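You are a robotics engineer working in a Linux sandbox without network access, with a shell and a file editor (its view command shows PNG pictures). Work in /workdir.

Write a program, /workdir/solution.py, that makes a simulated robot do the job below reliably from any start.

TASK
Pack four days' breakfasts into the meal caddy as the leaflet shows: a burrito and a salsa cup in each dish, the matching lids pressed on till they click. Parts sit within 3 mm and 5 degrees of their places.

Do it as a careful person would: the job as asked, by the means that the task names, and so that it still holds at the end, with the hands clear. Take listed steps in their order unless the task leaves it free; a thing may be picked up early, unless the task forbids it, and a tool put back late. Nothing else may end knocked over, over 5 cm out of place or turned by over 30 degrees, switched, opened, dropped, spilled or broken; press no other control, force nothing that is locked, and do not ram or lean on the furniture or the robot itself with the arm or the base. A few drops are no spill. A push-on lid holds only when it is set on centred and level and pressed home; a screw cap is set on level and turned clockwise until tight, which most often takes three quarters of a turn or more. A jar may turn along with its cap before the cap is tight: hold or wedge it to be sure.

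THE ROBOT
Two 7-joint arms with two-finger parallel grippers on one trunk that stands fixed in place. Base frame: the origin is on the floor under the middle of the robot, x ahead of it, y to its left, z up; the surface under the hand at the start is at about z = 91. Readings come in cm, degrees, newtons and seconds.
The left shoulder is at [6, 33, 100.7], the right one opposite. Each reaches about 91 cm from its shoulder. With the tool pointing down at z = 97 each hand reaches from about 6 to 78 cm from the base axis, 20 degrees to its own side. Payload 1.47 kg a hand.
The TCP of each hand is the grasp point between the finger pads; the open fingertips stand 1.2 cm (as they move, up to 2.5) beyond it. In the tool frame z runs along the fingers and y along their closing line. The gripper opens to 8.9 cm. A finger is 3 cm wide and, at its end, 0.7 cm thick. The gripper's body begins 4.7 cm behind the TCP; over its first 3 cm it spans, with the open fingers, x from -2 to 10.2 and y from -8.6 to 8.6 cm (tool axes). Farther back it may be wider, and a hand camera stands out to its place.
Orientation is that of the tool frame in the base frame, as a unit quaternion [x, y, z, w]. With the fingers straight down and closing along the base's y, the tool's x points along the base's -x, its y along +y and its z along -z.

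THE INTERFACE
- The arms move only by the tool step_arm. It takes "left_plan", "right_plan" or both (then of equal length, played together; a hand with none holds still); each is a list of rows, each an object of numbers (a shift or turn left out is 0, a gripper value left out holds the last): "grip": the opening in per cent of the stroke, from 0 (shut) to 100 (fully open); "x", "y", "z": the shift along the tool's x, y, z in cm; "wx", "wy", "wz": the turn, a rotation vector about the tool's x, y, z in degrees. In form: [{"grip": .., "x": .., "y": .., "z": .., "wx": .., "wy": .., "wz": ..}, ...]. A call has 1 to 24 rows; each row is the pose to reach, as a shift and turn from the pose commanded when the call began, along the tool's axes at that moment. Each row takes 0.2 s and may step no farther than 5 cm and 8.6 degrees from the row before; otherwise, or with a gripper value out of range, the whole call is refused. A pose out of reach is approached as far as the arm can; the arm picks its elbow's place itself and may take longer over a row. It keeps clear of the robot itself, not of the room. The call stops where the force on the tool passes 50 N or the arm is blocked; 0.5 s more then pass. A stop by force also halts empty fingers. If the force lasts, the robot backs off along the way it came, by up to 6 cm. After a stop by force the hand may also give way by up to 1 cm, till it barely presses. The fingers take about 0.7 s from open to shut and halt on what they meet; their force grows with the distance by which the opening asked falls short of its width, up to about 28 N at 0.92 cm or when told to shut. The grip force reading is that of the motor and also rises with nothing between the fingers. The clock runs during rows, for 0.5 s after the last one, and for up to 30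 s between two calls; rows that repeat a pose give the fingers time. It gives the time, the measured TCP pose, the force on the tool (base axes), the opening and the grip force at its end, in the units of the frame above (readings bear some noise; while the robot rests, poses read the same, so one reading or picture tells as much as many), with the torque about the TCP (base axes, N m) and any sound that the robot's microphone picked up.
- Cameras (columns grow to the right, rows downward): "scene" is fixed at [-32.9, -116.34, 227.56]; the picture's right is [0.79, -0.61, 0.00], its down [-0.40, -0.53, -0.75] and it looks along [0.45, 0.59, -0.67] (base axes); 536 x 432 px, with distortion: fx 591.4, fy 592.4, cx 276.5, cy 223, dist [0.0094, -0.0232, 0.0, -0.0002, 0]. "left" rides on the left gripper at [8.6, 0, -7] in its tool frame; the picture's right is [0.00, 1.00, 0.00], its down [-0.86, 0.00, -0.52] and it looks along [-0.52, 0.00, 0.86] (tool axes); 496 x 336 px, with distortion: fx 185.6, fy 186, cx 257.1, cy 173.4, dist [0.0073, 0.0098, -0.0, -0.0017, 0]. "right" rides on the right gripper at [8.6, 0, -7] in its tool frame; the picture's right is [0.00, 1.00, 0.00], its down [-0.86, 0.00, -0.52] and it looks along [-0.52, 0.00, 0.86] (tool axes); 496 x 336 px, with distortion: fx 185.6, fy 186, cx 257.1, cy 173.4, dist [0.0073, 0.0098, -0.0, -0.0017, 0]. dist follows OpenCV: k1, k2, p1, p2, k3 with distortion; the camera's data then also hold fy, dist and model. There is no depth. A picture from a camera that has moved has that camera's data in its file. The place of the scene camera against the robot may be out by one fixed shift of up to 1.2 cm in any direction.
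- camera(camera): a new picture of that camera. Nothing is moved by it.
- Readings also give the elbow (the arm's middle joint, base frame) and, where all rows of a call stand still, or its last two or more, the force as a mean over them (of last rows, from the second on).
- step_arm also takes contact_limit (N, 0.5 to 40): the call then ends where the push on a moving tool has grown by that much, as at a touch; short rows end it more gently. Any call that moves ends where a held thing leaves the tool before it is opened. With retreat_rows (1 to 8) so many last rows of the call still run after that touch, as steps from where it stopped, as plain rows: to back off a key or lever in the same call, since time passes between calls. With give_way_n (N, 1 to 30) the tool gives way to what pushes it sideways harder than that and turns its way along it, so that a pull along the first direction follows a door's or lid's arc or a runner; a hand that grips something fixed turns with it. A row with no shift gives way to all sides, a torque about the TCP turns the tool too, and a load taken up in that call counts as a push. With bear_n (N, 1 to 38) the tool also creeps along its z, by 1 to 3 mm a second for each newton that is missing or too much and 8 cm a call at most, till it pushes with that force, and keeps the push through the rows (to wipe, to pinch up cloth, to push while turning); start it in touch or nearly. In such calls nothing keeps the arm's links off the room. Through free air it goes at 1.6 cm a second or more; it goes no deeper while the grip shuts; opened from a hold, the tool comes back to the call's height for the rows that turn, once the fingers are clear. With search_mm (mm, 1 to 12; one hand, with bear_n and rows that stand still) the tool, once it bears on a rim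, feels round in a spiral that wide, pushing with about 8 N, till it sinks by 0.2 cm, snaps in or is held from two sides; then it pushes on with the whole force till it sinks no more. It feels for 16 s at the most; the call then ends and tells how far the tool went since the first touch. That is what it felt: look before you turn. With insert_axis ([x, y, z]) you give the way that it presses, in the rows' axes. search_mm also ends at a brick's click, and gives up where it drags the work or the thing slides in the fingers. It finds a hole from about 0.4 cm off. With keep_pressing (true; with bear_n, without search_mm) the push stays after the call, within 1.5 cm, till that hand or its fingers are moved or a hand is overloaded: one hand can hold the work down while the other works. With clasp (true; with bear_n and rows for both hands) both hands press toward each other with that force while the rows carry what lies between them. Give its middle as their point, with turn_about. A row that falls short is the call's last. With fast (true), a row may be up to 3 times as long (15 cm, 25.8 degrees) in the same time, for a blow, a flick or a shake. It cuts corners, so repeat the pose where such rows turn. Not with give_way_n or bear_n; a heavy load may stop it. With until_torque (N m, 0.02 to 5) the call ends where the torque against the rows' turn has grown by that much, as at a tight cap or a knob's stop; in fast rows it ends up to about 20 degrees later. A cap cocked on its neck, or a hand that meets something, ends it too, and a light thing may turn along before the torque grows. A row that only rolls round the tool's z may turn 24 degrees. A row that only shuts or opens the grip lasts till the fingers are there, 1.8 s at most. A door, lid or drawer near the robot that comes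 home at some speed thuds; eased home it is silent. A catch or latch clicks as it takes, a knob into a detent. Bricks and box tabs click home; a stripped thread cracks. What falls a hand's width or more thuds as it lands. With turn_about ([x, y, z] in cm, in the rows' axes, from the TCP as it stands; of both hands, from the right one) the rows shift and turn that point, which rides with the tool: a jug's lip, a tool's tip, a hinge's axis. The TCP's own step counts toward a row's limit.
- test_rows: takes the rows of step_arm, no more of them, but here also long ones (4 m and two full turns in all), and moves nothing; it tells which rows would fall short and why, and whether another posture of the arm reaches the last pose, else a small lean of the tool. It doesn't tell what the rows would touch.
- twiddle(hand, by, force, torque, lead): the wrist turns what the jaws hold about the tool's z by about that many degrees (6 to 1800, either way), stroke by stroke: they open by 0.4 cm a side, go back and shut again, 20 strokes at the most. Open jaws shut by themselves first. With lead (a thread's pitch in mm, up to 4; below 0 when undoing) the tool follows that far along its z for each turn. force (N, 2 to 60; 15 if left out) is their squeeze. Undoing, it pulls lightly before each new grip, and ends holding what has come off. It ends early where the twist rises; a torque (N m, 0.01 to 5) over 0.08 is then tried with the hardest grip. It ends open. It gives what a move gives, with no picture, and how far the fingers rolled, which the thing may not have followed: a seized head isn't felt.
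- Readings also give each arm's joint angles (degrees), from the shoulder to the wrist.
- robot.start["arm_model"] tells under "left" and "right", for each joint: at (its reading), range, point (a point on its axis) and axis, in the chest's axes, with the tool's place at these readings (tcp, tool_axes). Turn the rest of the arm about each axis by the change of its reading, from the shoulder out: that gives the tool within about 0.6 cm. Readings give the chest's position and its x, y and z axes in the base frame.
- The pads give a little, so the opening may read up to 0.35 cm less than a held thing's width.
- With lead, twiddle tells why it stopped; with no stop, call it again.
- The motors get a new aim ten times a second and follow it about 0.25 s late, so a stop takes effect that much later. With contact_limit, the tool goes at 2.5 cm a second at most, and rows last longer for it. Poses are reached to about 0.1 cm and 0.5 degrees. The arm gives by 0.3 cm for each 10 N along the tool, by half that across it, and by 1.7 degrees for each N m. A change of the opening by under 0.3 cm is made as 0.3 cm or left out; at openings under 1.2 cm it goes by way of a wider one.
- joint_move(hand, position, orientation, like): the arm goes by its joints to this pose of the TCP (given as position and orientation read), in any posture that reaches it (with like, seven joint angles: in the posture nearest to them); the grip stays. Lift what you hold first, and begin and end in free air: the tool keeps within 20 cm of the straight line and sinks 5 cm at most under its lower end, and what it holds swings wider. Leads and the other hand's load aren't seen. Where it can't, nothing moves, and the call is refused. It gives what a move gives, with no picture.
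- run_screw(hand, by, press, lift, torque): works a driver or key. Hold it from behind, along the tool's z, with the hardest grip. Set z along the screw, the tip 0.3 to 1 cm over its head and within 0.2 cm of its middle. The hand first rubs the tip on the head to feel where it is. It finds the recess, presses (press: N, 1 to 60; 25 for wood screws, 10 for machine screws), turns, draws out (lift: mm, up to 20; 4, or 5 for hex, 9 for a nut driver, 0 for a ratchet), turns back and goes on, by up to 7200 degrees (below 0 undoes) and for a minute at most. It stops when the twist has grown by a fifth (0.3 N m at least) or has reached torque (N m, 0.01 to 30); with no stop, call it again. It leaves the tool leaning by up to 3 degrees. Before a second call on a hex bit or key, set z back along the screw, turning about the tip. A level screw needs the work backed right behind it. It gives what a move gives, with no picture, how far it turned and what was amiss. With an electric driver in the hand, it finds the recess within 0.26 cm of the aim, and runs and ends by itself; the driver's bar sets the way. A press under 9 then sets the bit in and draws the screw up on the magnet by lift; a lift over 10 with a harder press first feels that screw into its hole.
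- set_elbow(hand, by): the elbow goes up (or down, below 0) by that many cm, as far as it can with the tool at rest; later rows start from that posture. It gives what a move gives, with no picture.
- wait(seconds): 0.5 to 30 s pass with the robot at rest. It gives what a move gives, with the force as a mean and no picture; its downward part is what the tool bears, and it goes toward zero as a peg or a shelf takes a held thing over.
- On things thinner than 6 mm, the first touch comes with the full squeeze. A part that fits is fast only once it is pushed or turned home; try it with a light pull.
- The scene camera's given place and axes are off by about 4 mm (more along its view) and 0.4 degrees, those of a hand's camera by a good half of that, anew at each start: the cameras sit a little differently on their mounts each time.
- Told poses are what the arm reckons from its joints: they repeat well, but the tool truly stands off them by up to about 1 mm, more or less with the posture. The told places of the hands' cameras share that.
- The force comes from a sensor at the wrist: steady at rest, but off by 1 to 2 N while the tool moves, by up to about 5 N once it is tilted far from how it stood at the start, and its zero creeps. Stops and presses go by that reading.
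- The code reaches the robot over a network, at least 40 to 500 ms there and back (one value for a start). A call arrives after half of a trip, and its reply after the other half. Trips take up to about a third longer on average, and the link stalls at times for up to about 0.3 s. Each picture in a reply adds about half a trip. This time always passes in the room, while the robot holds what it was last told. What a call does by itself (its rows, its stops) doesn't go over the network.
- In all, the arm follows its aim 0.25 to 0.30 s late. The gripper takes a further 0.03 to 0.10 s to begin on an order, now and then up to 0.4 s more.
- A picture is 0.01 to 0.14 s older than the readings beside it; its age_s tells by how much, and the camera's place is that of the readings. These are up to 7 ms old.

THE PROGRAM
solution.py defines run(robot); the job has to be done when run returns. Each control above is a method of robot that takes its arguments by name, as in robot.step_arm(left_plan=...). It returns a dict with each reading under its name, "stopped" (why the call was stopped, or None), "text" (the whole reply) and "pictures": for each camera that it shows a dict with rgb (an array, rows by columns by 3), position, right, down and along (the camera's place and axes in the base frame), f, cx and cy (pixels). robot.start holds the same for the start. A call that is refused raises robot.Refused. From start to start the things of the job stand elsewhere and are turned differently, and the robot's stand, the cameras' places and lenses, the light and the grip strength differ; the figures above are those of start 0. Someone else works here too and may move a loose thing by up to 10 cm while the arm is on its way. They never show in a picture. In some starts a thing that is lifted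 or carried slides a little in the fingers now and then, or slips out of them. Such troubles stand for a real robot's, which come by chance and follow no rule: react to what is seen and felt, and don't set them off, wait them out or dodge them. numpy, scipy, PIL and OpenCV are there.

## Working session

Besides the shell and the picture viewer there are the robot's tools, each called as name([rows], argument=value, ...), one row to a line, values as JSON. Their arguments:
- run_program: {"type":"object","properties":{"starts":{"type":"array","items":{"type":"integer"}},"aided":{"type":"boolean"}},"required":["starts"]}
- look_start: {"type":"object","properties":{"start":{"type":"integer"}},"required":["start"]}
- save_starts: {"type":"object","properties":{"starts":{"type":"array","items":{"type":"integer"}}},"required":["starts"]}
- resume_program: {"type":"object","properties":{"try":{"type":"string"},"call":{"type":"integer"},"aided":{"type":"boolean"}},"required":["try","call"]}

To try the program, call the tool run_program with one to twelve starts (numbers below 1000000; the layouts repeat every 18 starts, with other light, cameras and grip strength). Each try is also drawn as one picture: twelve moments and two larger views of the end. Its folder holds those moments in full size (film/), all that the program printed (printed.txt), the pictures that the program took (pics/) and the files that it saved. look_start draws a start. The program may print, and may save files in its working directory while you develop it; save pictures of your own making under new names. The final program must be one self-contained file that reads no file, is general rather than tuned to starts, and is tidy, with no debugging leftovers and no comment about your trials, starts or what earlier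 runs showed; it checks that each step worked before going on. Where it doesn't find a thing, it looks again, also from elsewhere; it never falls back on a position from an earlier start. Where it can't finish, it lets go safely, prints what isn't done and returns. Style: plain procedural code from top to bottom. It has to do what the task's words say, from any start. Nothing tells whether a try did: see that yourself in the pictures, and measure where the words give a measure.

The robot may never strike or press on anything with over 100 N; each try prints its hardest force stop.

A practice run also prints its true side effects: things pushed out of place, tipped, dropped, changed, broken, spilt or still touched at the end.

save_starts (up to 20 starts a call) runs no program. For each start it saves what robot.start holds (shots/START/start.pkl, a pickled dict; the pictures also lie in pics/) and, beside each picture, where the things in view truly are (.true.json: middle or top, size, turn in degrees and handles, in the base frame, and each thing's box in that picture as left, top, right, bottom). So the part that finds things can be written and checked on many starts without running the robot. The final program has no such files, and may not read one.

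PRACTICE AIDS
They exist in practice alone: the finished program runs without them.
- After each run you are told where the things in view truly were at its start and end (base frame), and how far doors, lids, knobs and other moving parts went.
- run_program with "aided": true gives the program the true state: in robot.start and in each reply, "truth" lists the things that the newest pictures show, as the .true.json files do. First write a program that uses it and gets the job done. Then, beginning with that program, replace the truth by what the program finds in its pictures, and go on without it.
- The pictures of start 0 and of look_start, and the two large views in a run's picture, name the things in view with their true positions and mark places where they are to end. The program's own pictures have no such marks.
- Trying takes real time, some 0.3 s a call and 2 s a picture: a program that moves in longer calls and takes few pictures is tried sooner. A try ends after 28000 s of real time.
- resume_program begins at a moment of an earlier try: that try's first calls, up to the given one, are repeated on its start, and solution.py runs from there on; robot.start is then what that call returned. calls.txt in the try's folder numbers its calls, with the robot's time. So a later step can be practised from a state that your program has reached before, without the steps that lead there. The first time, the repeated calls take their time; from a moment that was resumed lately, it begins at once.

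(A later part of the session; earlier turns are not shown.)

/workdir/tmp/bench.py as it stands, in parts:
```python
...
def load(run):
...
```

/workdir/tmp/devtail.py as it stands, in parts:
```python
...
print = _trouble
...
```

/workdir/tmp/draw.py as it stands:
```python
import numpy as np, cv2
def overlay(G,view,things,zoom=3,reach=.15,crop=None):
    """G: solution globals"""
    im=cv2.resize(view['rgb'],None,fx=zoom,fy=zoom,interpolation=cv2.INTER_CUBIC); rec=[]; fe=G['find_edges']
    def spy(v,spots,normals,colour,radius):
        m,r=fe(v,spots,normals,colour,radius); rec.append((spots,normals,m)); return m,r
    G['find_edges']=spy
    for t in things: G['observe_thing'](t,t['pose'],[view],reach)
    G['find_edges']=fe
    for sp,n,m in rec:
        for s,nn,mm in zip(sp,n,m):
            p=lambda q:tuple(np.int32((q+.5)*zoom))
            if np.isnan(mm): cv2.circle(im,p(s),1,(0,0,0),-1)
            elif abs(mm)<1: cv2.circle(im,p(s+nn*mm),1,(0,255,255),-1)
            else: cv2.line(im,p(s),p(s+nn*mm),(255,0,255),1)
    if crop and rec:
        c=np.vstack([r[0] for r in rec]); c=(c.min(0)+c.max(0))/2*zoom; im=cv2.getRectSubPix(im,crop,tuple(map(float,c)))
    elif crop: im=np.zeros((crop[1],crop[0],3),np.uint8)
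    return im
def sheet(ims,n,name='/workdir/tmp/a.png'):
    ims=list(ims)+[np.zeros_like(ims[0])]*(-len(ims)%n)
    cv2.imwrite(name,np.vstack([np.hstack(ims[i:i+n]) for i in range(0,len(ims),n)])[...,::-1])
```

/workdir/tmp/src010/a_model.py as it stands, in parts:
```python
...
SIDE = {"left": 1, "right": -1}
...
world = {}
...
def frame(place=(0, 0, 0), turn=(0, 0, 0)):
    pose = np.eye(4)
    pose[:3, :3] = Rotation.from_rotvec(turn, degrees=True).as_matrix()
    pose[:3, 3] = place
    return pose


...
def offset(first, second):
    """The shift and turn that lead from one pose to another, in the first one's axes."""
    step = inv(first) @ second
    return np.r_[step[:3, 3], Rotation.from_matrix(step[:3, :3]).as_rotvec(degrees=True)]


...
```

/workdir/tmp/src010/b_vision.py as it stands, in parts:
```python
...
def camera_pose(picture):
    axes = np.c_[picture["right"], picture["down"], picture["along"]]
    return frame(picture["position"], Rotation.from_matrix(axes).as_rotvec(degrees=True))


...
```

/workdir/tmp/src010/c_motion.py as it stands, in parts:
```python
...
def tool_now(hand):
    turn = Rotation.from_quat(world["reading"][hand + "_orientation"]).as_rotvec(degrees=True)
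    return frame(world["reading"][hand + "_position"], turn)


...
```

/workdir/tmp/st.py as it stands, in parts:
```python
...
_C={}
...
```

```bash
cd /workdir && cat src/d_job.py; cat tmp/devtail.py; cat build.sh; cat tmp/lg
```

```text
# ---------------------------------------------------------------- the job

# How far across and along its dish a part may show off its place.
LEEWAY = {"dish": (0.35, 0.35), "burrito": (0.33, 0.25), "cup": (0.22, 0.22), "lid": (0.25, 0.3)}


def name_of(thing):
    return thing["kind"] if thing["day"] is None else DAYS[thing["day"]] + " " + thing["kind"]


def survey():
    """Looks over the counter with both hands, trues up the cameras and finds all the things."""
    views = [make_view(hand, world["reading"]["pictures"][hand]) for hand in SIDE]
    middle = []
    for hand, side in SIDE.items():
        straighten(hand, tool_at((44, 48 * side, COUNTER + 25), 0, 31))
        views.append(snapshot(hand))
    for hand, side in SIDE.items():
        for x, y in ((60, 42), (57, 15)):
            move(hand, [tool_at((x, y * side, COUNTER + 25), 0, 31)], STROKE)
            views.append(snapshot(hand))
        middle.append(views[-1])
    calibrate(views, (0.8, 0.5, 0.3, 0.15))
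    for thing in world["things"]:
        find(thing, views)
    calibrate(views, (0.6, 0.4, 0.25, 0.15, 0.1))
    for thing in world["things"]:
        if thing["lost"]:
            find(thing, views)
    world["leaflet"] = find_leaflet(middle)
    if world["leaflet"] is None or not others():
        raise RuntimeError("the counter doesn't show the things of the job")
    feet = np.vstack([carried(t["pose"], foot_points(t["kind"])) for t in others()])
    world["counter"] = feet[:, :2].min(0), feet[:, :2].max(0)


def search(thing):
    """Looks for a lost thing from above: first round its last place, then over the whole counter."""
    stations = [(x, y, 24) for x, y in ((46, 0), (46, 45), (64, 45), (62, 0), (64, -45), (46, -45))]
    if thing["pose"] is not None:
        x, y = thing["pose"][:2, 3]
        stations = [(x, y, 14), (x - 5, y + 7, 16), (x + 5, y - 7, 20)] + stations
    views = []
    for x, y, height in stations:
        if not views or abs(y) > 30:
            hand = "left" if y > 0 else "right"
        views = views[-2:] + [look_down_on(hand, x, y, height)]
        if find(thing, views[-1:]) or len(views) > 1 and thing["day"] is not None and find_fallen(thing, views):
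            take_in(views[-1], thing)
            return
    thing["tries"] += 3
    raise RuntimeError("the " + name_of(thing) + " can't be found")


def is_in_place(thing):
    if thing["lost"]:
        return False
    goal = place_of(thing)
    across, along, up = offset(goal, thing["pose"])[:3]
    turn = abs(wrapped(yaw_of(thing["pose"]) - yaw_of(goal)))
    turn = {"cup": 0, "burrito": min(turn, 180 - turn)}.get(thing["kind"], turn)
    return (norm(np.divide((across, along), LEEWAY[thing["kind"]])) < 1
            and abs(up) < 0.3 and turn < 3.5 and thing["pose"][2, 2] > 0.998)


def viewpoint(thing, plan, tool):
    """Where to hover by the tool's goal; over a dish, so that the camera sees all of its rim."""
    pose = raised(tool, HOVER)
    if plan["spot"] is None and thing["kind"] in ("burrito", "cup"):
        dish = the("dish", thing["day"])["pose"]
        eye = offset(dish, pose @ world["mount"][plan["hand"]])[:2]
        wanted = np.clip(eye - offset(dish, pose)[:2], (-1.5, -8), (1.5, 8))
        pose = shifted(pose, *dish[:2, :2] @ (wanted - eye))
    return within_reach(plan["hand"], pose, 0.5)


def check_dish(lid, plan):
    """Measures a dish while no lid hides it; False if it no longer holds its breakfast."""
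    hand = plan["hand"]
    travel(hand, viewpoint(lid, plan, place_of(lid) @ plan["grip"]), STROKE)
    take_in(snapshot(hand))
    return not the("caddy")["lost"] and all(the(kind, lid["day"])["packed"] for kind in ("dish", "burrito", "cup"))


def pick_up(thing, plan):
    """Takes a thing after a close look; False if the look calls for a new plan."""
    hand, planned = plan["hand"], thing["pose"]
    width, squeeze, _ = GRIPS[thing["kind"]]
    travel(hand, raised(planned @ plan["grip"], HOVER), width + 1.6)
    view = snapshot(hand)
    if not follow(thing, view) and doubt(thing, view) > 0.3:
        thing["lost"] = not find(thing, [view]) and (is_level(planned) or doubt(thing, view) > 0.8)
    take_in(view, thing)
    orient(thing, [view])
    change = offset(planned, thing["pose"])
    if thing["lost"] or norm(change[:3]) > 1 or norm(change[3:]) > 6:
        return False
    tool = thing["pose"] @ plan["grip"]
    if not move(hand, [raised(tool, HOVER - 1), tool], opening_for(thing, tool), step=0.5, touch=4):
        thing["lost"] = True
        raise RuntimeError("the fingers met something on the way down")
    if set_gap(hand, width - squeeze) > width + 0.45 or world["reading"][hand + "_grip_force"] < 1:
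        thing["lost"] = True
        raise RuntimeError("the fingers didn't close on it")
    _, along, up, pitch, _, _ = offset(tool_now(hand) @ inv(plan["grip"]), thing["pose"])
    world.update({"held": thing, "hand": hand, "clicked": False, "bias": np.eye(4),
                  "in hand": inv(plan["grip"]) @ frame((0, along, up), (pitch, 0, 0))})
    view = snapshot(hand)
    shown = fit_in_fingers(thing, view)
    if shown is not None and is_level(planned) and apart(shown, thing["pose"]) < 0.6:
        world["bias"] = inv(shown) @ view["tool"] @ world["in hand"]
    move(hand, [raised(tool, HOVER)], step=2.5)
    return True


def line_up(thing, plan):
    """Looks at the held thing and its goal from close by; gives the tool's goal."""
    hand, caddy = plan["hand"], the("caddy")
    for _ in range(5):
        if caddy["lost"] and plan["spot"] is None:
            find(caddy, [look_down_on(hand, *caddy["pose"][:2, 3], 22)])
            continue
        aim = goal_of(thing, plan) @ inv(world["in hand"])
        travel(hand, viewpoint(thing, plan, aim))
        view = snapshot(hand)
        follow_held(thing, view)
        take_in(view, thing)
        tool = goal_of(thing, plan) @ inv(world["in hand"])
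        change = offset(aim, tool)
        if norm(change[:3]) < 1 and norm(change[3:]) < 4 and not (caddy["lost"] and plan["spot"] is None):
            return tool
    raise RuntimeError("it can't be lined up with its place")


def lower(thing, plan, tool):
    """Lowers the held thing gently, the fingers staying over a dish's rim; gives how far it fell short."""
    hand, last = plan["hand"], -0.3
    if plan["spot"] is None and thing["kind"] in IN_DISH:
        tips = carried(tool, hand_points(GRIPS[thing["kind"]][0]))[:, 2].min()
        last = max(last, the("dish", thing["day"])["pose"][2, 3] + SIZES["dish"][2] + 0.15 - tips)
    rest = max(last, 0)
    if apart(tool_now(hand), raised(tool, HOVER)) > 1:
        travel(hand, raised(tool, HOVER))
    if move(hand, [raised(tool, HOVER - 1), raised(tool, rest + 1.3)], step=0.5, touch=4):
        move(hand, [raised(tool, rest + 1), raised(tool, last)], step=0.12, touch=4 if thing["kind"] == "dish" else 2.3)
    return tool_now(hand)[2, 3] - tool[2, 3] - rest


def put_down(thing, plan):
    """Sets the held thing in its place, anew if it catches on an edge, and looks how it lies."""
    hand = plan["hand"]
    nudges = ((0, 0), (0, 0), (0, -0.13), (0, 0.13), (0.12, 0), (-0.12, 0), (0, 0))
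    for count, nudge in enumerate(nudges, 1):
        tool = shifted(line_up(thing, plan), *goal_of(thing, plan)[:2, :2] @ nudge)
        seated = lower(thing, plan, tool) < (0.2 if thing["kind"] in ("dish", "lid") else 0.6)
        if seated or plan["spot"] is not None or count == len(nudges):
            break
        move(hand, [raised(tool, HOVER)])
    world["held"] = None
    set_gap(hand, min(opening_for(thing, raised(tool_now(hand), 0.5)), GRIPS[thing["kind"]][0] + 1.2))
    draw_up(hand, tool[2, 3] + HOVER - tool_now(hand)[2, 3])
    travel(hand, viewpoint(thing, plan, tool), STROKE)
    view = snapshot(hand)
    thing["pose"] = levelled(thing, thing["pose"])
    take_in(view, thing)
    pose, share = fit(thing, thing["pose"], [view], level_slack(0.5, 3), 0.5)
    thing.update({"pose": pose} if share > 0.5 else {"lost": True})


def press(lid):
    """Presses on the middle of a lid with the shut fingers; True once it has clicked."""
    choices = []
    for heading, tilt in grid(range(-90, 91, 15), (0, 15, 25, 35, 45, 52)):
        tool = tool_at(lid["pose"][:3, 3] + (0, 0, SIZES["lid"][2]), heading, tilt)
        tool = tool @ frame((1.5 * (tilt > 0), 0, -fingertip(0)))
        room = clearance(carried(tool, hand_points(0)), lid).min()
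        for hand in SIDE:
            cost = (tilt / 22) ** 2 + norm(offset(tool_now(hand), tool)) / 20 + 50 * (room < -0.2)
            choices.append((cost + 3 * max(3.5 - spare_reach(hand, raised(tool, 3)), 0), hand, tool))
    _, hand, tool = min(choices, key=lambda choice: choice[0])
    make_way_for(hand)
    for force in (24, 33):
        if not world["clicked"]:
            travel(hand, raised(tool, 2), 0)
            move(hand, [raised(tool, 0.4), raised(tool, -1.5)], step=(0.5, 0.12), touch=force)
            draw_up(hand, 3)
    if world["clicked"]:
        lid["pose"] = shifted(place_of(lid), z=-0.08)
    return world["clicked"]


def set_aside(hand, thing):
    """Lowers a held thing onto the nearest free spot that the hand can reach, or else where it is."""
    move(hand, [raised(tool_now(hand), max(COUNTER + HOVER - thing["pose"][2, 3], 0))])
    for spot in free_spots(thing):
        spin = frame(turn=(0, 0, yaw_of(thing["pose"]) if thing["kind"] == "cup" else 0))
        tool = spot @ spin @ inv(world["in hand"])
        if (abs(wrist_roll(hand, tool)) < 150 and 2 < spare_reach(hand, raised(tool, HOVER)) < 44
                and clearance(carried(tool, hand_points(6.5)), thing).min() > 0.2):
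            travel(hand, raised(tool, HOVER))
            break
    move(hand, [shifted(tool_now(hand), z=COUNTER - 0.5 - thing["pose"][2, 3])], step=0.25, touch=2.5)


def attempt(label, action, *arguments):
    """Runs an action; prints what went wrong and gives False if it fails."""
    try:
        action(*arguments)
        return True
    except (RuntimeError, world["robot"].Refused) as trouble:
        print(label + ":", trouble)
        return False


def recover():
    """After a mishap: sets down what is still held, opens the fingers and lifts the hands clear."""
    thing = world["held"]
    if thing:
        attempt(name_of(thing), set_aside, world["hand"], thing)
        thing["lost"], world["held"] = True, None
    for hand in SIDE:
        if tool_now(hand)[2, 3] < COUNTER + 12:
            attempt(hand + " hand", set_gap, hand, min(world["reading"][hand + "_finger_gap"] + 0.9, STROKE))
            attempt(hand + " hand", draw_up, hand, HOVER)


def work_on(thing):
    """One go at a part: find it, move it toward its place, and press it on if it is a lid."""
    for needed in (the("caddy"), thing):
        if needed["lost"]:
            search(needed)
    if not is_in_place(thing) or thing["kind"] == "lid":
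        plan = choose_plan(thing)
        if thing["kind"] == "lid" and plan["spot"] is None and not check_dish(thing, plan):
            return
        if not pick_up(thing, plan):
            return
        put_down(thing, plan)
    thing["packed"] = is_in_place(thing) and (thing["kind"] != "lid" or press(thing))
    if not waiting(thing["kind"]):
        caddy = the("caddy")["pose"]
        take_in(look_down_on(min(SIDE, key=lambda h: apart(tool_now(h), caddy)), *caddy[:2, 3], 17))


def waiting(kind):
    """The parts of a step that aren't packed yet but can be."""
    earlier = list(STEPS)[:list(STEPS).index(kind)]
    return [t for t in world["things"] if t["kind"] == kind and not t["packed"] and t["tries"] < 10
            and all(the(k, t["day"])["packed"] for k in (earlier if kind == "lid" else earlier[:1]))]


def difficulty(thing):
    if thing["lost"] or the("caddy")["lost"]:
        return -30
    return plans_to(thing, thing["pose"], place_of(thing), True)[0]["cost"] - 20 * (0 < thing["tries"] < 5)


def pack():
    """Goes through the leaflet's steps, and in each takes the part that is easiest to grip first."""
    while any(waiting(kind) for kind in STEPS):
        thing = min(next(waiting(kind) for kind in STEPS if waiting(kind)), key=difficulty)
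        thing["tries"] += 1
        if not attempt(name_of(thing), work_on, thing):
            recover()


def run(robot):
    world.clear()
    world.update({"robot": robot, "reading": robot.start, "held": None, "hand": None, "in hand": None,
                  "clicked": False, "grips": {}})
    world["told mount"] = {h: inv(tool_now(h)) @ camera_pose(robot.start["pictures"][h]) for h in SIDE}
    world["mount"] = dict(world["told mount"])
    parts = [new_thing(kind, colour, day) for kind in STEPS for day, colour in enumerate(STEPS[kind])]
    world["things"] = [new_thing("caddy", "white"), new_thing("tray", "red")] + parts
    if attempt("survey", survey):
        pack()
        for hand in SIDE:
            attempt(hand + " hand", park, hand)
    missing = [name_of(part) for part in parts if not part["packed"]]
    print("Not done: " + ", ".join(missing) if missing else "All four breakfasts are packed and their lids clicked.")


# ---- development logging
import pickle, time, traceback, zlib
np.set_printoptions(suppress=True, precision=2, linewidth=200)
_run = run
_D = {}
def _P(*a): print('%6.1f' % world['reading']['time_s'], *a, file=_D['out'], flush=True)
def _pp(T): return 'None' if T is None else '(%.2f %.2f %.2f y%.1f t%.1f)' % (*T[:2, 3], T[2, 3] - 91, yaw_of(T), np.degrees(np.arccos(min(1, abs(T[2, 2])))))
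def _wrap(name, after, before=None):
    f = globals().get(name)
    if f is None: return
    def g(*a, **k):
        b = before(*a) if before else None; _D['fits'] = _D.get('fits', [])[-40:]; n = _D['n'] = _D.get('n', 0)
        r = f(*a, **k)
        try: after(r, b, ' '.join(_D['fits'][len(_D['fits']) - min(_D['n'] - n, 6):]), *a)
        except Exception as e: _P('logerr', name, repr(e))
        return r
    globals()[name] = g
def _fit(r, b, f, *a): _D['fits'].append('%.2f' % r[1]); _D['n'] += 1
def _tr(t):
    tr = _D.get('truth')
    if not tr or t['pose'] is None: return ''
    c = carried(t['pose'], np.array([[0, 0, SIZES[t['kind']][2] / 2]]))[0]
    x = [x for x in tr if x['name'].split()[-1] == t['kind'] and norm(x['centre'] - c) < 4]
    return 'est-true %s dyaw %.1f tilt %s' % (c - x[0]['centre'], 0 if t['kind'] == 'cup' else wrapped(2 * (yaw_of(t['pose']) - x[0]['yaw'] - 90)) / 2 if t['kind'] == 'burrito' else wrapped(yaw_of(t['pose']) - x[0]['yaw']), x[0]['tilt']) if x else ''
_wrap('fit', _fit)
_wrap('find', lambda r, b, f, t, *a: _P('find', name_of(t), r, _pp(t['pose']), f, 's%.2f' % t['sense'], _tr(t)))
_wrap('find_fallen', lambda r, b, f, t, *a: _P('FALLEN', name_of(t), r, _pp(t['pose']), f, _tr(t)))
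_wrap('follow', lambda r, b, f, t, v: (apart(b, t['pose']) > .25 or apart(b, v['tool']) < 4.2 and t['kind'] != 'caddy' or t['kind'] == 'caddy' and apart(b, t['pose']) > .1) and _P('  follow', name_of(t), offset(b, t['pose'])[[0, 1, 5]], f, _tr(t)), lambda t, v: t['pose'])
_wrap('doubt', lambda r, b, f, t, v: r > .5 and _P('  DOUBT', name_of(t), '%.2f' % r))
_wrap('fit_in_fingers', lambda r, b, f, t, v: _P('  fingers', None if r is None else offset(v['tool'] @ world['in hand'], r @ world['bias'])[[0, 1, 2, 3, 5]], f))
_wrap('follow_held', lambda r, b, f, t, v: _P('  held', 'SLID %s' % offset(b, world['in hand'])[1:4] if b is not world['in hand'] else '', _tr(t)), lambda *a: world['in hand'])
_wrap('put_down', lambda r, b, f, t, p: _P('  put', name_of(t), 'LOST' * bool(t['lost']), offset(place_of(t), t['pose'])[[0, 1, 2, 5]], f[-4:], _tr(t)))
_wrap('choose_plan', lambda r, b, f, t: _P('PLAN', name_of(t), 'try', t['tries'], r['hand'], 'cost %.1f' % r['cost'], 'take', _pp(t['pose'] @ r['grip']), 'put', _pp(goal_of(t, r) @ r['grip']), 'RELAY' * (r['spot'] is not None)))
_wrap('in_reach', lambda r, b, f, h, s: r or _P('  UNREACHABLE', _D['last']['text'][:260], world['reading'][h + '_joint angles']))
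_wrap('set_gap', lambda r, b, f, h, g: _P('  gap %.2f -> %.2f' % (g, r), world['reading'][h + '_grip_force'], 'N'))
_wrap('lower', lambda r, b, f, t, p, tool: _P('  lower', np.round(r, 2), 'touch' if world['reading']['stopped'] else 'free', offset(tool, tool_now(p['hand']))))
_wrap('press', lambda r, b, f, t: _P('  press', r))
_wrap('survey', lambda r, b, f: _P('leaflet', np.array(world['leaflet']), *[offset(world['told mount'][h], world['mount'][h]) for h in SIDE]))
def _trouble(*a, **k):
    if not k: _P('TROUBLE', *a); _D['troubles'] = _D.get('troubles', 0) + 1
    __builtins__['print'](*a, **k) if isinstance(__builtins__, dict) else __builtins__.print(*a, **k)
print = _trouble
class _Abort(Exception): pass
class _Rec:
    def __init__(s, robot): s.r = robot; s.start = robot.start; s.Refused = robot.Refused; s.log = [robot.start]; s.n = 0
    def __getattr__(s, name):
        def g(**k):
            if _D.get('troubles', 0) > 7 or world['reading']['time_s'] > 850: raise _Abort()
            try: r = getattr(s.r, name)(**k)
            except s.Refused as e: s.log.append((name, k, str(e))); _P('REFUSED', name, str(e)[:200]); raise
            s.log.append((name, k, r)); _D['last'] = r
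            if r.get('truth'): _D['truth'] = r['truth']['things'] if isinstance(r['truth'], dict) else r['truth']
            if name == 'camera': s.n += 1; _P('  pic', s.n, 'call', len(s.log) - 1)
            if r.get('heard'): _P('  HEARD', r['heard'])
            return r
        return g
def run(robot, out=None):
    _D['out'] = out or open('out.txt', 'w'); rec = _Rec(robot)
    try: _run(rec)
    except _Abort: print('DEV ABORT')
    finally:
        if out is None: open('rec.pkz', 'wb').write(zlib.compress(pickle.dumps(rec.log), 1))
#!/bin/sh
# ./build.sh dev|clean
cat src/a_model.py src/b_vision.py src/c_motion.py src/d_job.py > tmp/clean.py
cat tmp/clean.py tmp/devtail.py > tmp/dev.py
cp tmp/$1.py solution.py
#!/bin/sh
# lg run t0 t1 [grep -v pattern]
awk -v a=$2 -v b=$3 '$1>=a && $1<=b' /workdir/runs/$1/out.txt | grep -v "logerr\|${4:-XXXX}" | sed -e 's/  */ /g' -e 's/est-true/e/' -e 's/-0\. /0 /g' -e 's/ 0\. / 0 /g' -e 's/\[ /[/g' -e 's/\([ \/[-]\)0\./\1./g' | cut -c1-170
```

```bash
cd /workdir && tail -n 25 src/a_model.py; head -n 115 src/b_vision.py
```

```text
def others(*leave_out):
    """The things whose place is known, without the given ones."""
    return [t for t in world["things"] if not t["lost"] and not any(t is o for o in leave_out)]


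def place_of(thing):
    """The pose in which the leaflet shows a part."""
    if thing["kind"] == "dish":
        return the("caddy")["pose"] @ frame((SLOTS[thing["day"]], 0.8, FLOORS["caddy"]))
    return the("dish", thing["day"])["pose"] @ frame(IN_DISH[thing["kind"]])


def levelled(thing, pose):
    """That pose, set upright on whatever floor lies under it."""
    z = COUNTER
    for other in others(thing):
        if other["kind"] in FLOORS and SIZES[other["kind"]][0] > SIZES[thing["kind"]][0] - 0.5:
            if (np.abs(offset(other["pose"], pose)[:2]) < SIZES[other["kind"]][:2]).all():
                on_dish = other["kind"] == "dish" and thing["kind"] in IN_DISH
                rise = IN_DISH[thing["kind"]][2] if on_dish else FLOORS[other["kind"]]
                z = max(z, other["pose"][2, 3] + rise)
    return frame((*pose[:2, 3], z), (0, 0, yaw_of(pose)))


# ---------------------------------------------------------------- pictures

def camera_pose(picture):
    axes = np.c_[picture["right"], picture["down"], picture["along"]]
    return frame(picture["position"], Rotation.from_matrix(axes).as_rotvec(degrees=True))


def make_view(hand, picture):
    """A picture freed of its colour cast, with the pose of the tool that took it."""
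    rgb = picture["rgb"].astype(np.float32)
    top, low = rgb.max(2), rgb.min(2)
    grey = rgb[(top - low < 0.25 * top) & (low > 70) & (top < 250)]
    cast = np.median(grey / grey.mean(1, keepdims=True), 0) if len(grey) else np.float32(1)
    return {**picture, "hand": hand, "image": np.minimum(rgb / cast, 255 / cast.max()),
            "gap": world["reading"][hand + "_finger_gap"],
            "tool": camera_pose(picture) @ inv(world["told mount"][hand])}


def eye_of(view):
    return view["tool"] @ world["mount"][view["hand"]]


def pixels(view, points):
    """Where points in the camera's frame show; far outside for those that can't."""
    depth = np.maximum(points[:, 2], 1e-3)
    x, y = np.clip(points[:, 0] / depth, -3, 3), np.clip(points[:, 1] / depth, -3, 3)
    k1, k2, p1, p2, k3 = view["dist"]
    r2 = x * x + y * y
    gain = np.maximum(1 + r2 * (k1 + r2 * (k2 + r2 * k3)), 0.7)
    return np.c_[view["f"] * (x * gain + 2 * p1 * x * y + p2 * (r2 + 2 * x * x)) + view["cx"],
                 view["fy"] * (y * gain + p1 * (r2 + 2 * y * y) + 2 * p2 * x * y) + view["cy"]]


def in_frame(view, spots, border=3):
    return ((spots > border) & (spots < np.array(view["rgb"].shape[1::-1]) - 1 - border)).all(-1)


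def sample(image, spots):
    return cv2.remap(image, spots.astype(np.float32), None, cv2.INTER_LINEAR, borderMode=cv2.BORDER_REPLICATE)


def hidden(eye, points, screens):
    """Which points lie behind any of the screens (pairs of a pose and its boxes)."""
    result = np.zeros(len(points), bool)
    for pose, rows in screens:
        back = inv(pose)
        start = carried(back, eye[None, :3, 3])
        rays = (carried(back, points) - start + 1e-9)[:, None]
        middle, half = (rows[:, :3] - start) / rays, rows[:, 3:] / np.abs(rays)
        enter, leave = (middle - half).max(2), (middle + half).min(2)
        result |= ((enter < leave) & (enter < 1) & (leave > 0)).any(1)
    return result


def screens_for(thing, view):
    result = [(t["pose"], boxes(t["kind"], True)) for t in others(thing)]
    return result + [(view["tool"], hand_boxes(view["gap"]))]


def flat_patch(view, pose, xs, ys, z, screens=None):
    """The picture redrawn on a grid in a pose's level z, and which cells of it are in sight."""
    points, eye = carried(pose, grid(xs, ys, [z])), eye_of(view)
    spots = pixels(view, carried(inv(eye), points))
    seen = in_frame(view, spots, 1)
    seen[seen] = ~hidden(eye, points[seen], screens or [(view["tool"], hand_boxes(view["gap"]))])
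    return sample(view["image"], spots.reshape(len(xs), len(ys), 2)), seen.reshape(len(xs), len(ys))


def tint(rgb, colour):
    """How strongly pixels show a colour; a fall by 0.45 makes an edge."""
    top = rgb.max(-1) + 12
    a = (rgb[..., 0] - (rgb[..., 1] + rgb[..., 2]) / 2) / top
    b = (rgb[..., 1] - rgb[..., 2]) * 0.866 / top
    hue, depth = np.degrees(np.arctan2(b, a)), np.hypot(a, b)
    if colour == "white":
        return 9 * np.log(rgb.min(-1) + 12)
    if colour == "black":
        return -1.3 * np.log(np.clip(top, 50, 150)) - 2 * ramp(depth, 0.2, 0.6)
    if colour == "cream":
        warm = ramp(np.abs(wrapped(hue - 45)), 45, 28) * ramp(depth, 0.45, 0.3)
        return 1.4 * warm * ramp(0.34 * a + 0.94 * b, 0.015, 0.095)
    depth = depth * ramp(np.abs(wrapped(hue - HUES[colour])), 36, 20)
    return np.log1p(np.maximum(depth - 0.03, 0) / 0.06)


# ---------------------------------------------------------------- fitting outlines

def outline_samples(view, to_camera, points):
    """Points every few pixels along a convex part's outline (camera frame), and their directions."""
    points = carried(to_camera, points)
    if points[:, 2].min() < 1:
        return np.zeros((0, 3)), np.zeros((0, 3))
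    flat = points[:, :2] / points[:, 2:]
    first = cv2.convexHull(flat.astype(np.float32), returnPoints=False)[:, 0]
    second = np.roll(first, -1)
    ends = np.r_[0, np.cumsum(norm(flat[second] - flat[first], axis=1) * view["f"])]
    way = np.arange(1, ends[-1], 3.0)
    side = np.searchsorted(ends, way, "right") - 1
    share = (way - ends[side]) / np.diff(ends)[side]
    a, b = points[first[side]], points[second[side]]
    share = share * a[:, 2] / (share * a[:, 2] + (1 - share) * b[:, 2])
    return a + share[:, None] * (b - a), b - a


def find_edges(view, spots, normals, colour, radius):
    """How many pixels outward of each spot the colour ends (nan: nowhere), and where it runs on."""
    steps = np.arange(-np.ceil(radius.max()) - 3, np.ceil(radius.max()) + 3.1, 0.5)
    lines = spots[:, None] + steps[:, None] * normals[:, None]
    along = (normals[:, ::-1] * (1, -1))[:, None]
    rgb = sum(sample(view["image"], lines + k * along) for k in (-1, 0, 1)) / 3
    level = uniform_filter1d(tint(rgb, colour), 3, axis=1)
    fall = np.maximum(level[:, 2:-10], level[:, 4:-8]) - np.minimum(level[:, 9:-3], level[:, 11:-1])
    away = np.abs(steps[6:-6]) / radius[:, None]
    best = np.argmax(np.sqrt(np.maximum(fall, 0)) * (1 - 0.3 * away ** 2) * (away <= 1), 1)
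    rows = np.arange(len(spots))
```

```bash
cd /workdir && ls runs; cat tmp/bench.py; cat tmp/st.py; cat tmp/replay.py
```

```text
002_start10
003_start0
004_start5
005_start13
006_start13
007_start13
008_start18
008_start20
008_start21
008_start22
008_start26
008_start28
009_start0
009_start10
009_start2
009_start8
010_start0
010_start20
010_start22
010_start29
"""exec after st.py. cases(run) yields (pic, view) with world set from truth"""
import os
def load(run):
    if _C.get('run')!=run or 'cams' not in _C:
        _C.clear(); log=pickle.loads(zlib.decompress(open(f'/workdir/runs/{run}/rec.pkz','rb').read())); st=pickle.load(open(f'/workdir/runs/{run}/states.pkl','rb'))
        cams=[]; reading=log[0]
        for n,k,r in log[1:]:
            if isinstance(r,str): continue
            if n=='camera': cams.append((k['camera'],r,reading))
            elif 'left_position' in r: reading=r
        _C.update(run=run,log=log,states=st,cams=cams)
    return _C['cams']
def true_things(tr):
    out=[]
    for x in tr:
        kind=x['name'].split()[-1]
        if kind not in SIZES: continue
        col={'caddy':'white','burrito':'cream','tray':'red'}.get(kind,x['name'].split()[0])
        if kind=='cup' and col=='green': col='lime'
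        t=new_thing(kind,col,COLOURS.index(col) if kind in('dish','lid') else None)
        t.update(pose=frame((*x['centre'][:2],x['foot_top_z'][0]),(0,0,x['yaw']-90*(kind=='burrito'))),lost=False,tilt=x['tilt'])
        out.append(t)
    return out
def truth_at(run,pic):
    hand,r,reading=load(run)[pic-1]; st=_C['states'][min(7,len(_C['states'])-1)]
    world.clear(); world.update({'reading':reading,'mount':st['mount'],'told mount':st['told mount'],'held':None,'fresh':None,'grips':{},'leaflet':st['leaflet'],'things':true_things(r['truth'])})
    return make_view(hand,r['pictures'][hand])
"""exec this: gives solution globals + at(run,pic) -> view with world restored as before that picture"""
import sys,pickle,zlib,copy,time; sys.path.insert(0,'/workdir/tmp')
exec(open('/workdir/tmp/clean.py').read())
from draw import overlay,sheet
np.set_printoptions(suppress=True,precision=2,linewidth=200)
_C={}
def rec(run):
    if _C.get('run')!=run: _C.update(run=run,log=pickle.loads(zlib.decompress(open(f'/workdir/runs/{run}/rec.pkz','rb').read())),states=pickle.load(open(f'/workdir/runs/{run}/states.pkl','rb')))
    return _C['log'],_C['states']
def at(run,pic):
    log,states=rec(run); world.clear(); world.update(copy.deepcopy(states[pic-1]),grips={})
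    for t in world['things']:
        for k,v in new_thing(t['kind'],t['colour'],t['day']).items(): t.setdefault(k,v)
    n,k,r=log[world['call']]; tr=r.get('truth'); world['truth']=tr['things'] if isinstance(tr,dict) else tr
    return make_view(k['camera'],r['pictures'][k['camera']])
def ov(view,things,**k): return overlay(globals(),view,things,**k)
"""replay.py run code maxpics : replays recorded replies, dumps world state at each picture to runs/<run>/states.pkl"""
import sys,pickle,zlib,copy,io
run,code,mx=sys.argv[1],sys.argv[2],int(sys.argv[3])
G={}; exec(open(code).read(),G)
log=pickle.loads(zlib.decompress(open(f'/workdir/runs/{run}/rec.pkz','rb').read())); states=[]
class R:
    start=log[0]; i=0
    class Refused(Exception): pass
    def __getattr__(s,name):
        def g(**k):
            R.i+=1; n,kk,r=log[R.i]
            if n!=name: print('diverged',R.i); raise SystemExit
            if name=='camera':
                w=G['world']; states.append(copy.deepcopy({k:v for k,v in w.items() if k not in('robot','grips','reading')})|{'reading':{k:v for k,v in w['reading'].items() if k!='pictures'},'call':R.i})
                for t in states[-1]['things']: t.pop('faces')
                if len(states)>=mx: raise SystemExit
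            if isinstance(r,str): raise R.Refused(r)
            return r
        return g
try: G['run'](R(),io.StringIO())
finally: pickle.dump(states,open(f'/workdir/runs/{run}/states.pkl','wb'))
```

```bash
cd /workdir && cat > tmp/t_mount.py <<'E'
exec(open('tmp/st.py').read()); exec(open('tmp/bench.py').read())
np.set_printoptions(precision=3)
for run in ('010_start0','010_start20','010_start22','010_start29'):
    cams=load(run); log=_C['log']
    for h in SIDE:
        world['reading']=log[0]
        m0=inv(tool_now(h))@camera_pose(log[0]['pictures'][h])
        d=[]
        for hand,r,reading in cams:
            if hand==h:
                world['reading']=reading
                d.append(offset(m0,inv(tool_now(h))@camera_pose(r['pictures'][h])))
        d=np.array(d)
        mm=m0@frame(np.median(d,0)[:3],np.median(d,0)[3:])
        print(run,h,len(d),'start',offset(np.eye(4),m0),'med',offset(np.eye(4),mm),'sd',d.std(0))
        print('    first', d[:3].round(3).tolist())
E
python3 tmp/t_mount.py
```

```text
010_start0 left 53 start [  8.54   -0.023  -7.    -24.37  -24.377  87.556] med [  8.597   0.003  -7.002 -24.406 -24.396  87.577] sd [0.032 0.026 0.036 0.057 0.051 0.062]
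    first [[-0.004, -0.034, -0.005, -0.113, 0.099, -0.005], [0.019, -0.038, 0.019, -0.056, 0.007, 0.022], [0.02, -0.054, -0.007, -0.063, 0.0, 0.015]]
010_start0 right 46 start [  8.59   -0.077  -6.94  -24.386 -24.416  87.501] med [  8.51    0.054  -6.939 -24.413 -24.399  87.572] sd [0.051 0.035 0.037 0.065 0.057 0.072]
    first [[0.062, 0.07, 0.04, -0.023, 0.049, -0.028], [0.175, 0.117, -0.096, 0.068, 0.012, 0.171], [0.025, 0.135, 0.004, 0.114, -0.031, -0.056]]
010_start20 left 37 start [  8.62   -0.047  -7.    -24.354 -24.428  87.464] med [  8.543   0.009  -7.009 -24.449 -24.335  87.534] sd [0.022 0.023 0.023 0.043 0.046 0.046]
    first [[0.088, 0.04, 0.053, -0.043, 0.011, 0.092], [0.08, 0.105, 0.044, 0.029, 0.047, 0.112], [0.1, 0.065, 0.024, -0.017, 0.047, 0.089]]
010_start20 right 70 start [  8.614   0.083  -6.953 -24.383 -24.51   87.465] med [  8.538  -0.058  -6.961 -24.447 -24.335  87.516] sd [0.031 0.032 0.029 0.06  0.051 0.057]
    first [[-0.146, 0.079, 0.077, 0.048, 0.165, 0.119], [-0.138, 0.109, 0.044, 0.139, 0.153, 0.144], [-0.11, 0.069, 0.034, 0.179, 0.037, 0.079]]
010_start22 left 64 start [  8.6     0.01   -6.99  -24.427 -24.301  87.666] med [  8.571   0.012  -6.998 -24.433 -24.501  87.585] sd [0.027 0.034 0.044 0.083 0.073 0.069]
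    first [[0.013, 0.043, 0.025, -0.115, -0.155, -0.051], [0.031, 0.058, 0.011, -0.031, -0.208, -0.033], [0.001, 0.048, 0.011, -0.048, -0.197, -0.002]]
010_start22 right 41 start [  8.61    0.03   -6.93  -24.532 -24.325  87.651] med [  8.521  -0.031  -6.952 -24.368 -24.502  87.551] sd [0.07  0.044 0.048 0.102 0.069 0.066]
    first [[-0.068, 0.152, 0.019, 0.005, -0.252, -0.074], [-0.05, 0.158, 0.046, -0.103, -0.181, -0.158], [-0.033, 0.192, 0.002, -0.011, -0.234, -0.029]]
010_start29 left 53 start [  8.56    0.02   -7.    -24.454 -24.407  87.617] med [  8.546  -0.017  -7.001 -24.37  -24.368  87.547] sd [0.036 0.031 0.033 0.06  0.057 0.057]
    first [[-0.011, -0.001, 0.016, 0.072, -0.118, -0.141], [-0.051, 0.029, 0.017, 0.129, -0.006, -0.098], [-0.041, 0.029, 0.017, 0.121, -0.031, -0.068]]
010_start29 right 36 start [  8.49    0.033  -6.96  -24.434 -24.403  87.59 ] med [  8.606  -0.029  -6.94  -24.387 -24.355  87.568] sd [0.043 0.027 0.029 0.053 0.056 0.066]
    first [[-0.076, -0.096, -0.008, 0.077, -0.001, -0.017], [-0.071, -0.071, 0.006, 0.094, 0.044, -0.07], [-0.083, -0.111, -0.004, 0.077, -0.043, -0.101]]
```

```bash
cd /workdir && tmp/lg 010_start20 0 999 "pic\|gap [5-8]\|fingers\|follow\| find .*True" | cut -c1-150
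```

```text
 16.0 leaflet [77.5 -3.2] [-.06 .23 -.15 -.01 -.1 .18] [0 .14 .16 .17 .4 .41]
 27.9 PLAN TUE dish try 1 left cost .8 take (65.85 20.12 3.06 y180.0 t10.0) put (61.00 -2.98 4.26 y-169.9 t10.0) 
 35.1 gap 4.90 -> 5.40 13.8 N
 39.0 held e [-.17 -.03 -.01] dyaw -.2 tilt 0
 45.9 lower .03 touch [.04 0 -.02 .26 -.05 .01]
 48.7 put TUE dish [.05 .05 0 0 ] .61 e [-.15 -.1 0 ] dyaw .2 tilt 0
 48.7 PLAN MON dish try 1 left cost .8 take (70.48 51.60 3.06 y171.5 t10.0) put (59.43 5.46 4.26 y-169.8 t10.0) 
 58.3 gap 4.90 -> 5.40 13.4 N
 63.1 held e [-.16 0 .01] dyaw .3 tilt 0
 68.8 lower .05 touch [.03 -.03 -.05 .11 .26 -.04]
 72.1 put MON dish [.06 0 . -.01] .65 e [-.12 -.15 0 ] dyaw .2 tilt 0
 72.1 PLAN THU dish try 1 left cost 15.9 take (70.44 29.17 3.06 y173.6 t10.0) put (43.96 -13.16 3.06 y90.0 t10.0) RELAY
 79.3 gap 4.90 -> 5.40 13.3 N
 83.9 held e [-.06 .06 0 ] dyaw .9 tilt 0
 90.1 lower .01 touch [.06 -.06 0 .27 0 -.3 ]
 93.4 put THU dish [-9.69 -18.82 -1.2 -100.41] .95 e [-.13 .07 0 ] dyaw -.1 tilt 0
 99.9 PLAN THU dish try 2 right cost .8 take (43.97 -13.53 2.84 y89.9 t0.0) put (64.22 -19.70 4.04 y-169.7 t0.0) 
 107.9 gap 4.90 -> 5.40 14.4 N
 112.6 held e [-.11 -.04 .09] dyaw .1 tilt 0
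 118.8 lower .03 touch [.07 .03 -.03 -.24 .01 -.25]
 121.5 put THU dish [-.03 .15 0 .13] .96 e [-.12 .06 0 ] dyaw .3 tilt 0
 129.4 PLAN WED dish try 1 left cost 16.7 take (75.91 39.42 3.19 y166.5 t18.0) put (40.96 5.08 3.19 y90.0 t18.0) RELAY
 136.4 gap 4.90 -> 5.40 13.5 N
 140.6 held e [-.07 .04 -.02] dyaw -.7 tilt 0
 146.7 lower -.02 touch [-.04 -.03 .01 -.11 .04 .15]
 149.9 put WED dish [-19.41 -18.57 -1.2 79.82] .95 e [-.07 .06 0 ] dyaw .1 tilt 0
 154.4 PLAN WED dish try 2 right cost .4 take (40.93 4.56 2.84 y-89.9 t0.0) put (62.65 -11.24 4.04 y-169.8 t0.0) 
 161.7 gap 4.90 -> 5.40 14.4 N
 165.6 held e [.01 -.1 -.02] dyaw .3 tilt 0
 171.5 lower .02 touch [.08 0 -.02 .46 .04 -.03]
 174.9 put WED dish [-.05 .05 0 -.07] .96 e [-.01 -.06 0 ] dyaw -.0 tilt 0
 182.7 PLAN MON burrito try 1 left cost .3 take (45.95 31.00 3.90 y-177.5 t0.0) put (57.02 4.97 5.10 y-169.8 t0.0) 
 188.6 gap 4.07 -> 4.25 3.4 N
 191.8 held e [-.04 .05 .08] dyaw -.6 tilt 0
 197.8 lower .03 free [-.02 .02 -.84 .02 -.34 .02]
 200.8 put MON burrito [.14 -.08 0 179.02] .92 e [-.1 -.17 0 ] dyaw .2 tilt 0
 200.8 PLAN TUE burrito try 1 left cost .8 take (45.38 45.75 4.13 y-177.6 t10.0) put (58.28 -3.61 5.33 y-169.9 t10.0) 
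 209.1 gap 4.07 -> 4.25 3.2 N
 213.5 held e [0 -.02 .04] dyaw .0 tilt 0
 219.8 lower .0 free [.11 0 -.82 .14 -.06 -.06]
 222.4 put TUE burrito [.22 -.12 0 178.52] .81 e [-.19 -.12 0 ] dyaw -1.2 tilt 0
 226.8 PLAN THU burrito try 1 right cost 2.5 take (45.44 23.77 4.25 y179.9 t18.0) put (61.46 -20.27 5.45 y-169.8 t18.0) 
 234.9 gap 4.07 -> 4.25 3.8 N
 240.0 held e [-.03 -.07 .01] dyaw .0 tilt 0
 247.2 lower -.03 free [.27 .03 -.83 .23 -.24 .22]
 250.5 put THU burrito [.19 -.05 0 -179.6 ] .80 e [-.08 -.13 0 ] dyaw .7 tilt 0
 255.4 PLAN WED burrito try 1 left cost 3.0 take (45.45 38.39 4.31 y178.9 t25.0) put (59.85 -11.70 5.51 y-170.2 t25.0) 
 260.9 gap 4.07 -> 4.25 3.8 N
 265.4 held e [-.06 -.07 .03] dyaw .1 tilt 0
 271.3 lower .03 free [.31 0 -.76 -.06 .21 -.02]
 274.3 put WED burrito [.28 -.01 0 -179.27] .87 e [-.08 -.1 0 ] dyaw .8 tilt 0
 281.0 PLAN THU cup try 1 right cost .4 take (39.96 -54.95 4.76 y149.1 t10.0) put (70.41 -18.70 6.36 y-168.0 t10.0) 
 286.7 gap 4.13 -> 4.39 5.9 N
 290.7 held e [-.22 -.18 .01] dyaw .0 tilt 0
 297.9 lower .0 touch [.03 -.01 .01 .12 -.1 .01]
 300.9 put THU cup [-.06 .11 0 120.06] .96 e [-.12 -.08 .05] dyaw .0 tilt 0
 300.9 PLAN WED cup try 1 right cost .4 take (52.22 -34.44 4.76 y178.5 t10.0) put (68.82 -10.33 6.36 y-155.5 t10.0) 
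 307.3 gap 4.13 -> 4.36 5.9 N
 310.9 held e [-.07 -.12 -.03] dyaw .0 tilt 0
 317.9 lower -.04 free [.01 -.04 .04 -.09 -.03 -.36]
 320.9 put WED cup [-.11 -.01 0 105.35] .96 e [-.04 -.1 .05] dyaw .0 tilt 0
 320.9 PLAN TUE cup try 1 right cost 1.4 take (41.96 -36.21 4.88 y-179.8 t18.0) put (67.12 -2.07 6.48 y-155.0 t18.0) 
 327.5 gap 4.13 -> 4.32 4.7 N
 331.5 held e [-.05 -.19 -.03] dyaw .0 tilt 1
 338.2 lower -.06 touch [-.01 -.07 .06 -.09 -.07 -.16]
 341.4 put TUE cup [-.16 -.1 0 105.16] .96 e [-.12 -.09 .05] dyaw .0 tilt 0
 341.4 PLAN MON cup try 1 right cost 1.5 take (50.86 -44.01 4.88 y164.9 t18.0) put (65.65 6.24 6.48 y-140.1 t18.0) 
 348.4 gap 4.13 -> 4.36 3.9 N
 352.7 held e [.02 -.09 -.12] dyaw .0 tilt 1
 360.0 lower -.05 touch [.02 -.01 .06 .09 .22 -.02]
 363.7 put MON cup [-.05 -.07 0 135.05] .96 e [-.01 -.07 .05] dyaw .0 tilt 0
 365.8 PLAN WED lid try 1 right cost .1 take (68.22 -33.36 3.49 y-179.3 t0.0) put (62.81 -11.22 6.37 y-170.2 t0.0) 
 375.4 gap 4.95 -> 5.26 7.5 N
 378.6 held e [-.12 -.16 -.02] dyaw -.2 tilt 0
 385.1 lower .01 touch [0 -.01 -.01 -.14 -.12 .31]
 388.4 put WED lid [-.1 .03 0 -.2 ] .94 e [-.02 0 -.02] dyaw -.3 tilt 0
 400.9 press False
 400.9 PLAN WED lid try 2 right cost .1 take (62.78 -11.20 6.37 y-170.3 t0.0) put (62.76 -11.31 6.37 y-170.1 t0.0) 
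 407.4 gap 4.95 -> 5.40 13.7 N
 410.0 held SLID [-.03 -.33 0 ] e [-.17 -.02 -.07] dyaw -.2 tilt 1
 414.8 lower .47 touch [.01 -.03 -.47 .26 .04 -.49]
 416.7 held e [-.11 -.1 -.08] dyaw -.1 tilt 1
 422.6 lower .01 touch [.02 .04 -.01 .26 .04 .08]
 425.5 put WED lid [-.08 .06 0 .01] .94 e [-.09 -.02 -.02] dyaw -.0 tilt 0
 431.6 HEARD snap
 432.4 press True
 432.4 PLAN MON lid try 1 right cost .6 take (66.78 -41.60 3.71 y177.7 t10.0) put (59.53 5.44 6.59 y-170.0 t10.0) 
 441.6 gap 4.95 -> 5.26 7.3 N
 447.4 PLAN MON lid try 2 right cost .6 take (66.05 -34.78 3.71 y173.2 t10.0) put (59.54 5.52 6.59 y-169.9 t10.0) 
 459.3 gap 4.95 -> 5.26 8.3 N
 463.6 held SLID [-.02 -.86 0 ] e [-.16 -.01 0 ] dyaw .1 tilt 0
 469.0 lower -.01 touch [.05 .02 .02 .19 .16 .52]
 472.2 put MON lid [-.11 .07 0 -.75] .95 e [-.07 -.05 -.02] dyaw -.7 tilt 0
 485.3 press False
 489.4 PLAN MON lid try 3 left cost .5 take (59.83 5.65 6.37 y-170.7 t0.0) put (59.78 5.54 6.37 y-169.9 t0.0) 
 498.7 gap 4.95 -> 5.40 13.8 N
 500.7 held e [-.16 -.07 -.08] dyaw -.9 tilt 0
 506.9 lower .0 touch [.02 .01 0 .25 -.2 -.03]
 509.7 put MON lid [.06 .02 0 .2 ] .94 e [-.1 -.12 -.02] dyaw -.7 tilt 0
 517.4 HEARD snap
 522.7 press True
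 526.3 PLAN TUE lid try 1 right cost .5 take (56.96 -63.25 3.49 y172.9 t0.0) put (61.30 -3.34 6.37 y-168.7 t0.0) 
 537.5 gap 4.95 -> 5.26 7.3 N
 542.4 held e [-.14 -.05 -.12] dyaw .3 tilt 0
 547.7 lower .45 touch [.04 -.01 -.45 -.23 -.01 -.1 ]
 549.5 held e [-.1 -.13 .01] dyaw .2 tilt 0
 555.3 lower .03 touch [-.06 0 -.03 -.22 -.13 -.1 ]
 558.5 put TUE lid [-.09 -.04 0 -.23] .94 e [-.09 .01 -.02] dyaw -.1 tilt 0
 571.8 press False
 571.8 PLAN TUE lid try 2 right cost .7 take (60.97 -2.83 6.59 y-170.1 t10.0) put (61.03 -2.91 6.59 y-169.9 t10.0) 
 578.2 gap 4.95 -> 5.44 13.4 N
 580.1 held SLID [-.17 .02 -2.27] e [-.22 -.05 -.08] dyaw -.9 tilt 1
 585.6 lower .13 touch [.02 -.02 -.13 -.06 .04 .07]
 588.9 put TUE lid [-.09 .12 0 -.25] .95 e [-.13 -.05 -.02] dyaw -.1 tilt 0
 601.3 HEARD snap
 602.1 press True
 602.1 PLAN THU lid try 1 right cost 2.7 take (75.84 -53.45 3.91 y-175.0 t25.0) put (63.92 -19.74 6.79 y-169.7 t25.0) 
 611.3 gap 4.95 -> 5.26 9.5 N
 614.9 held 
 620.6 lower .06 touch [.06 .02 -.04 .27 .11 .21]
 620.6 HEARD snap
 623.8 put THU lid [-.08 .05 0 .13] .95 
 623.8 press True
 631.0 TROUBLE All four breakfasts are packed and their lids clicked.
```

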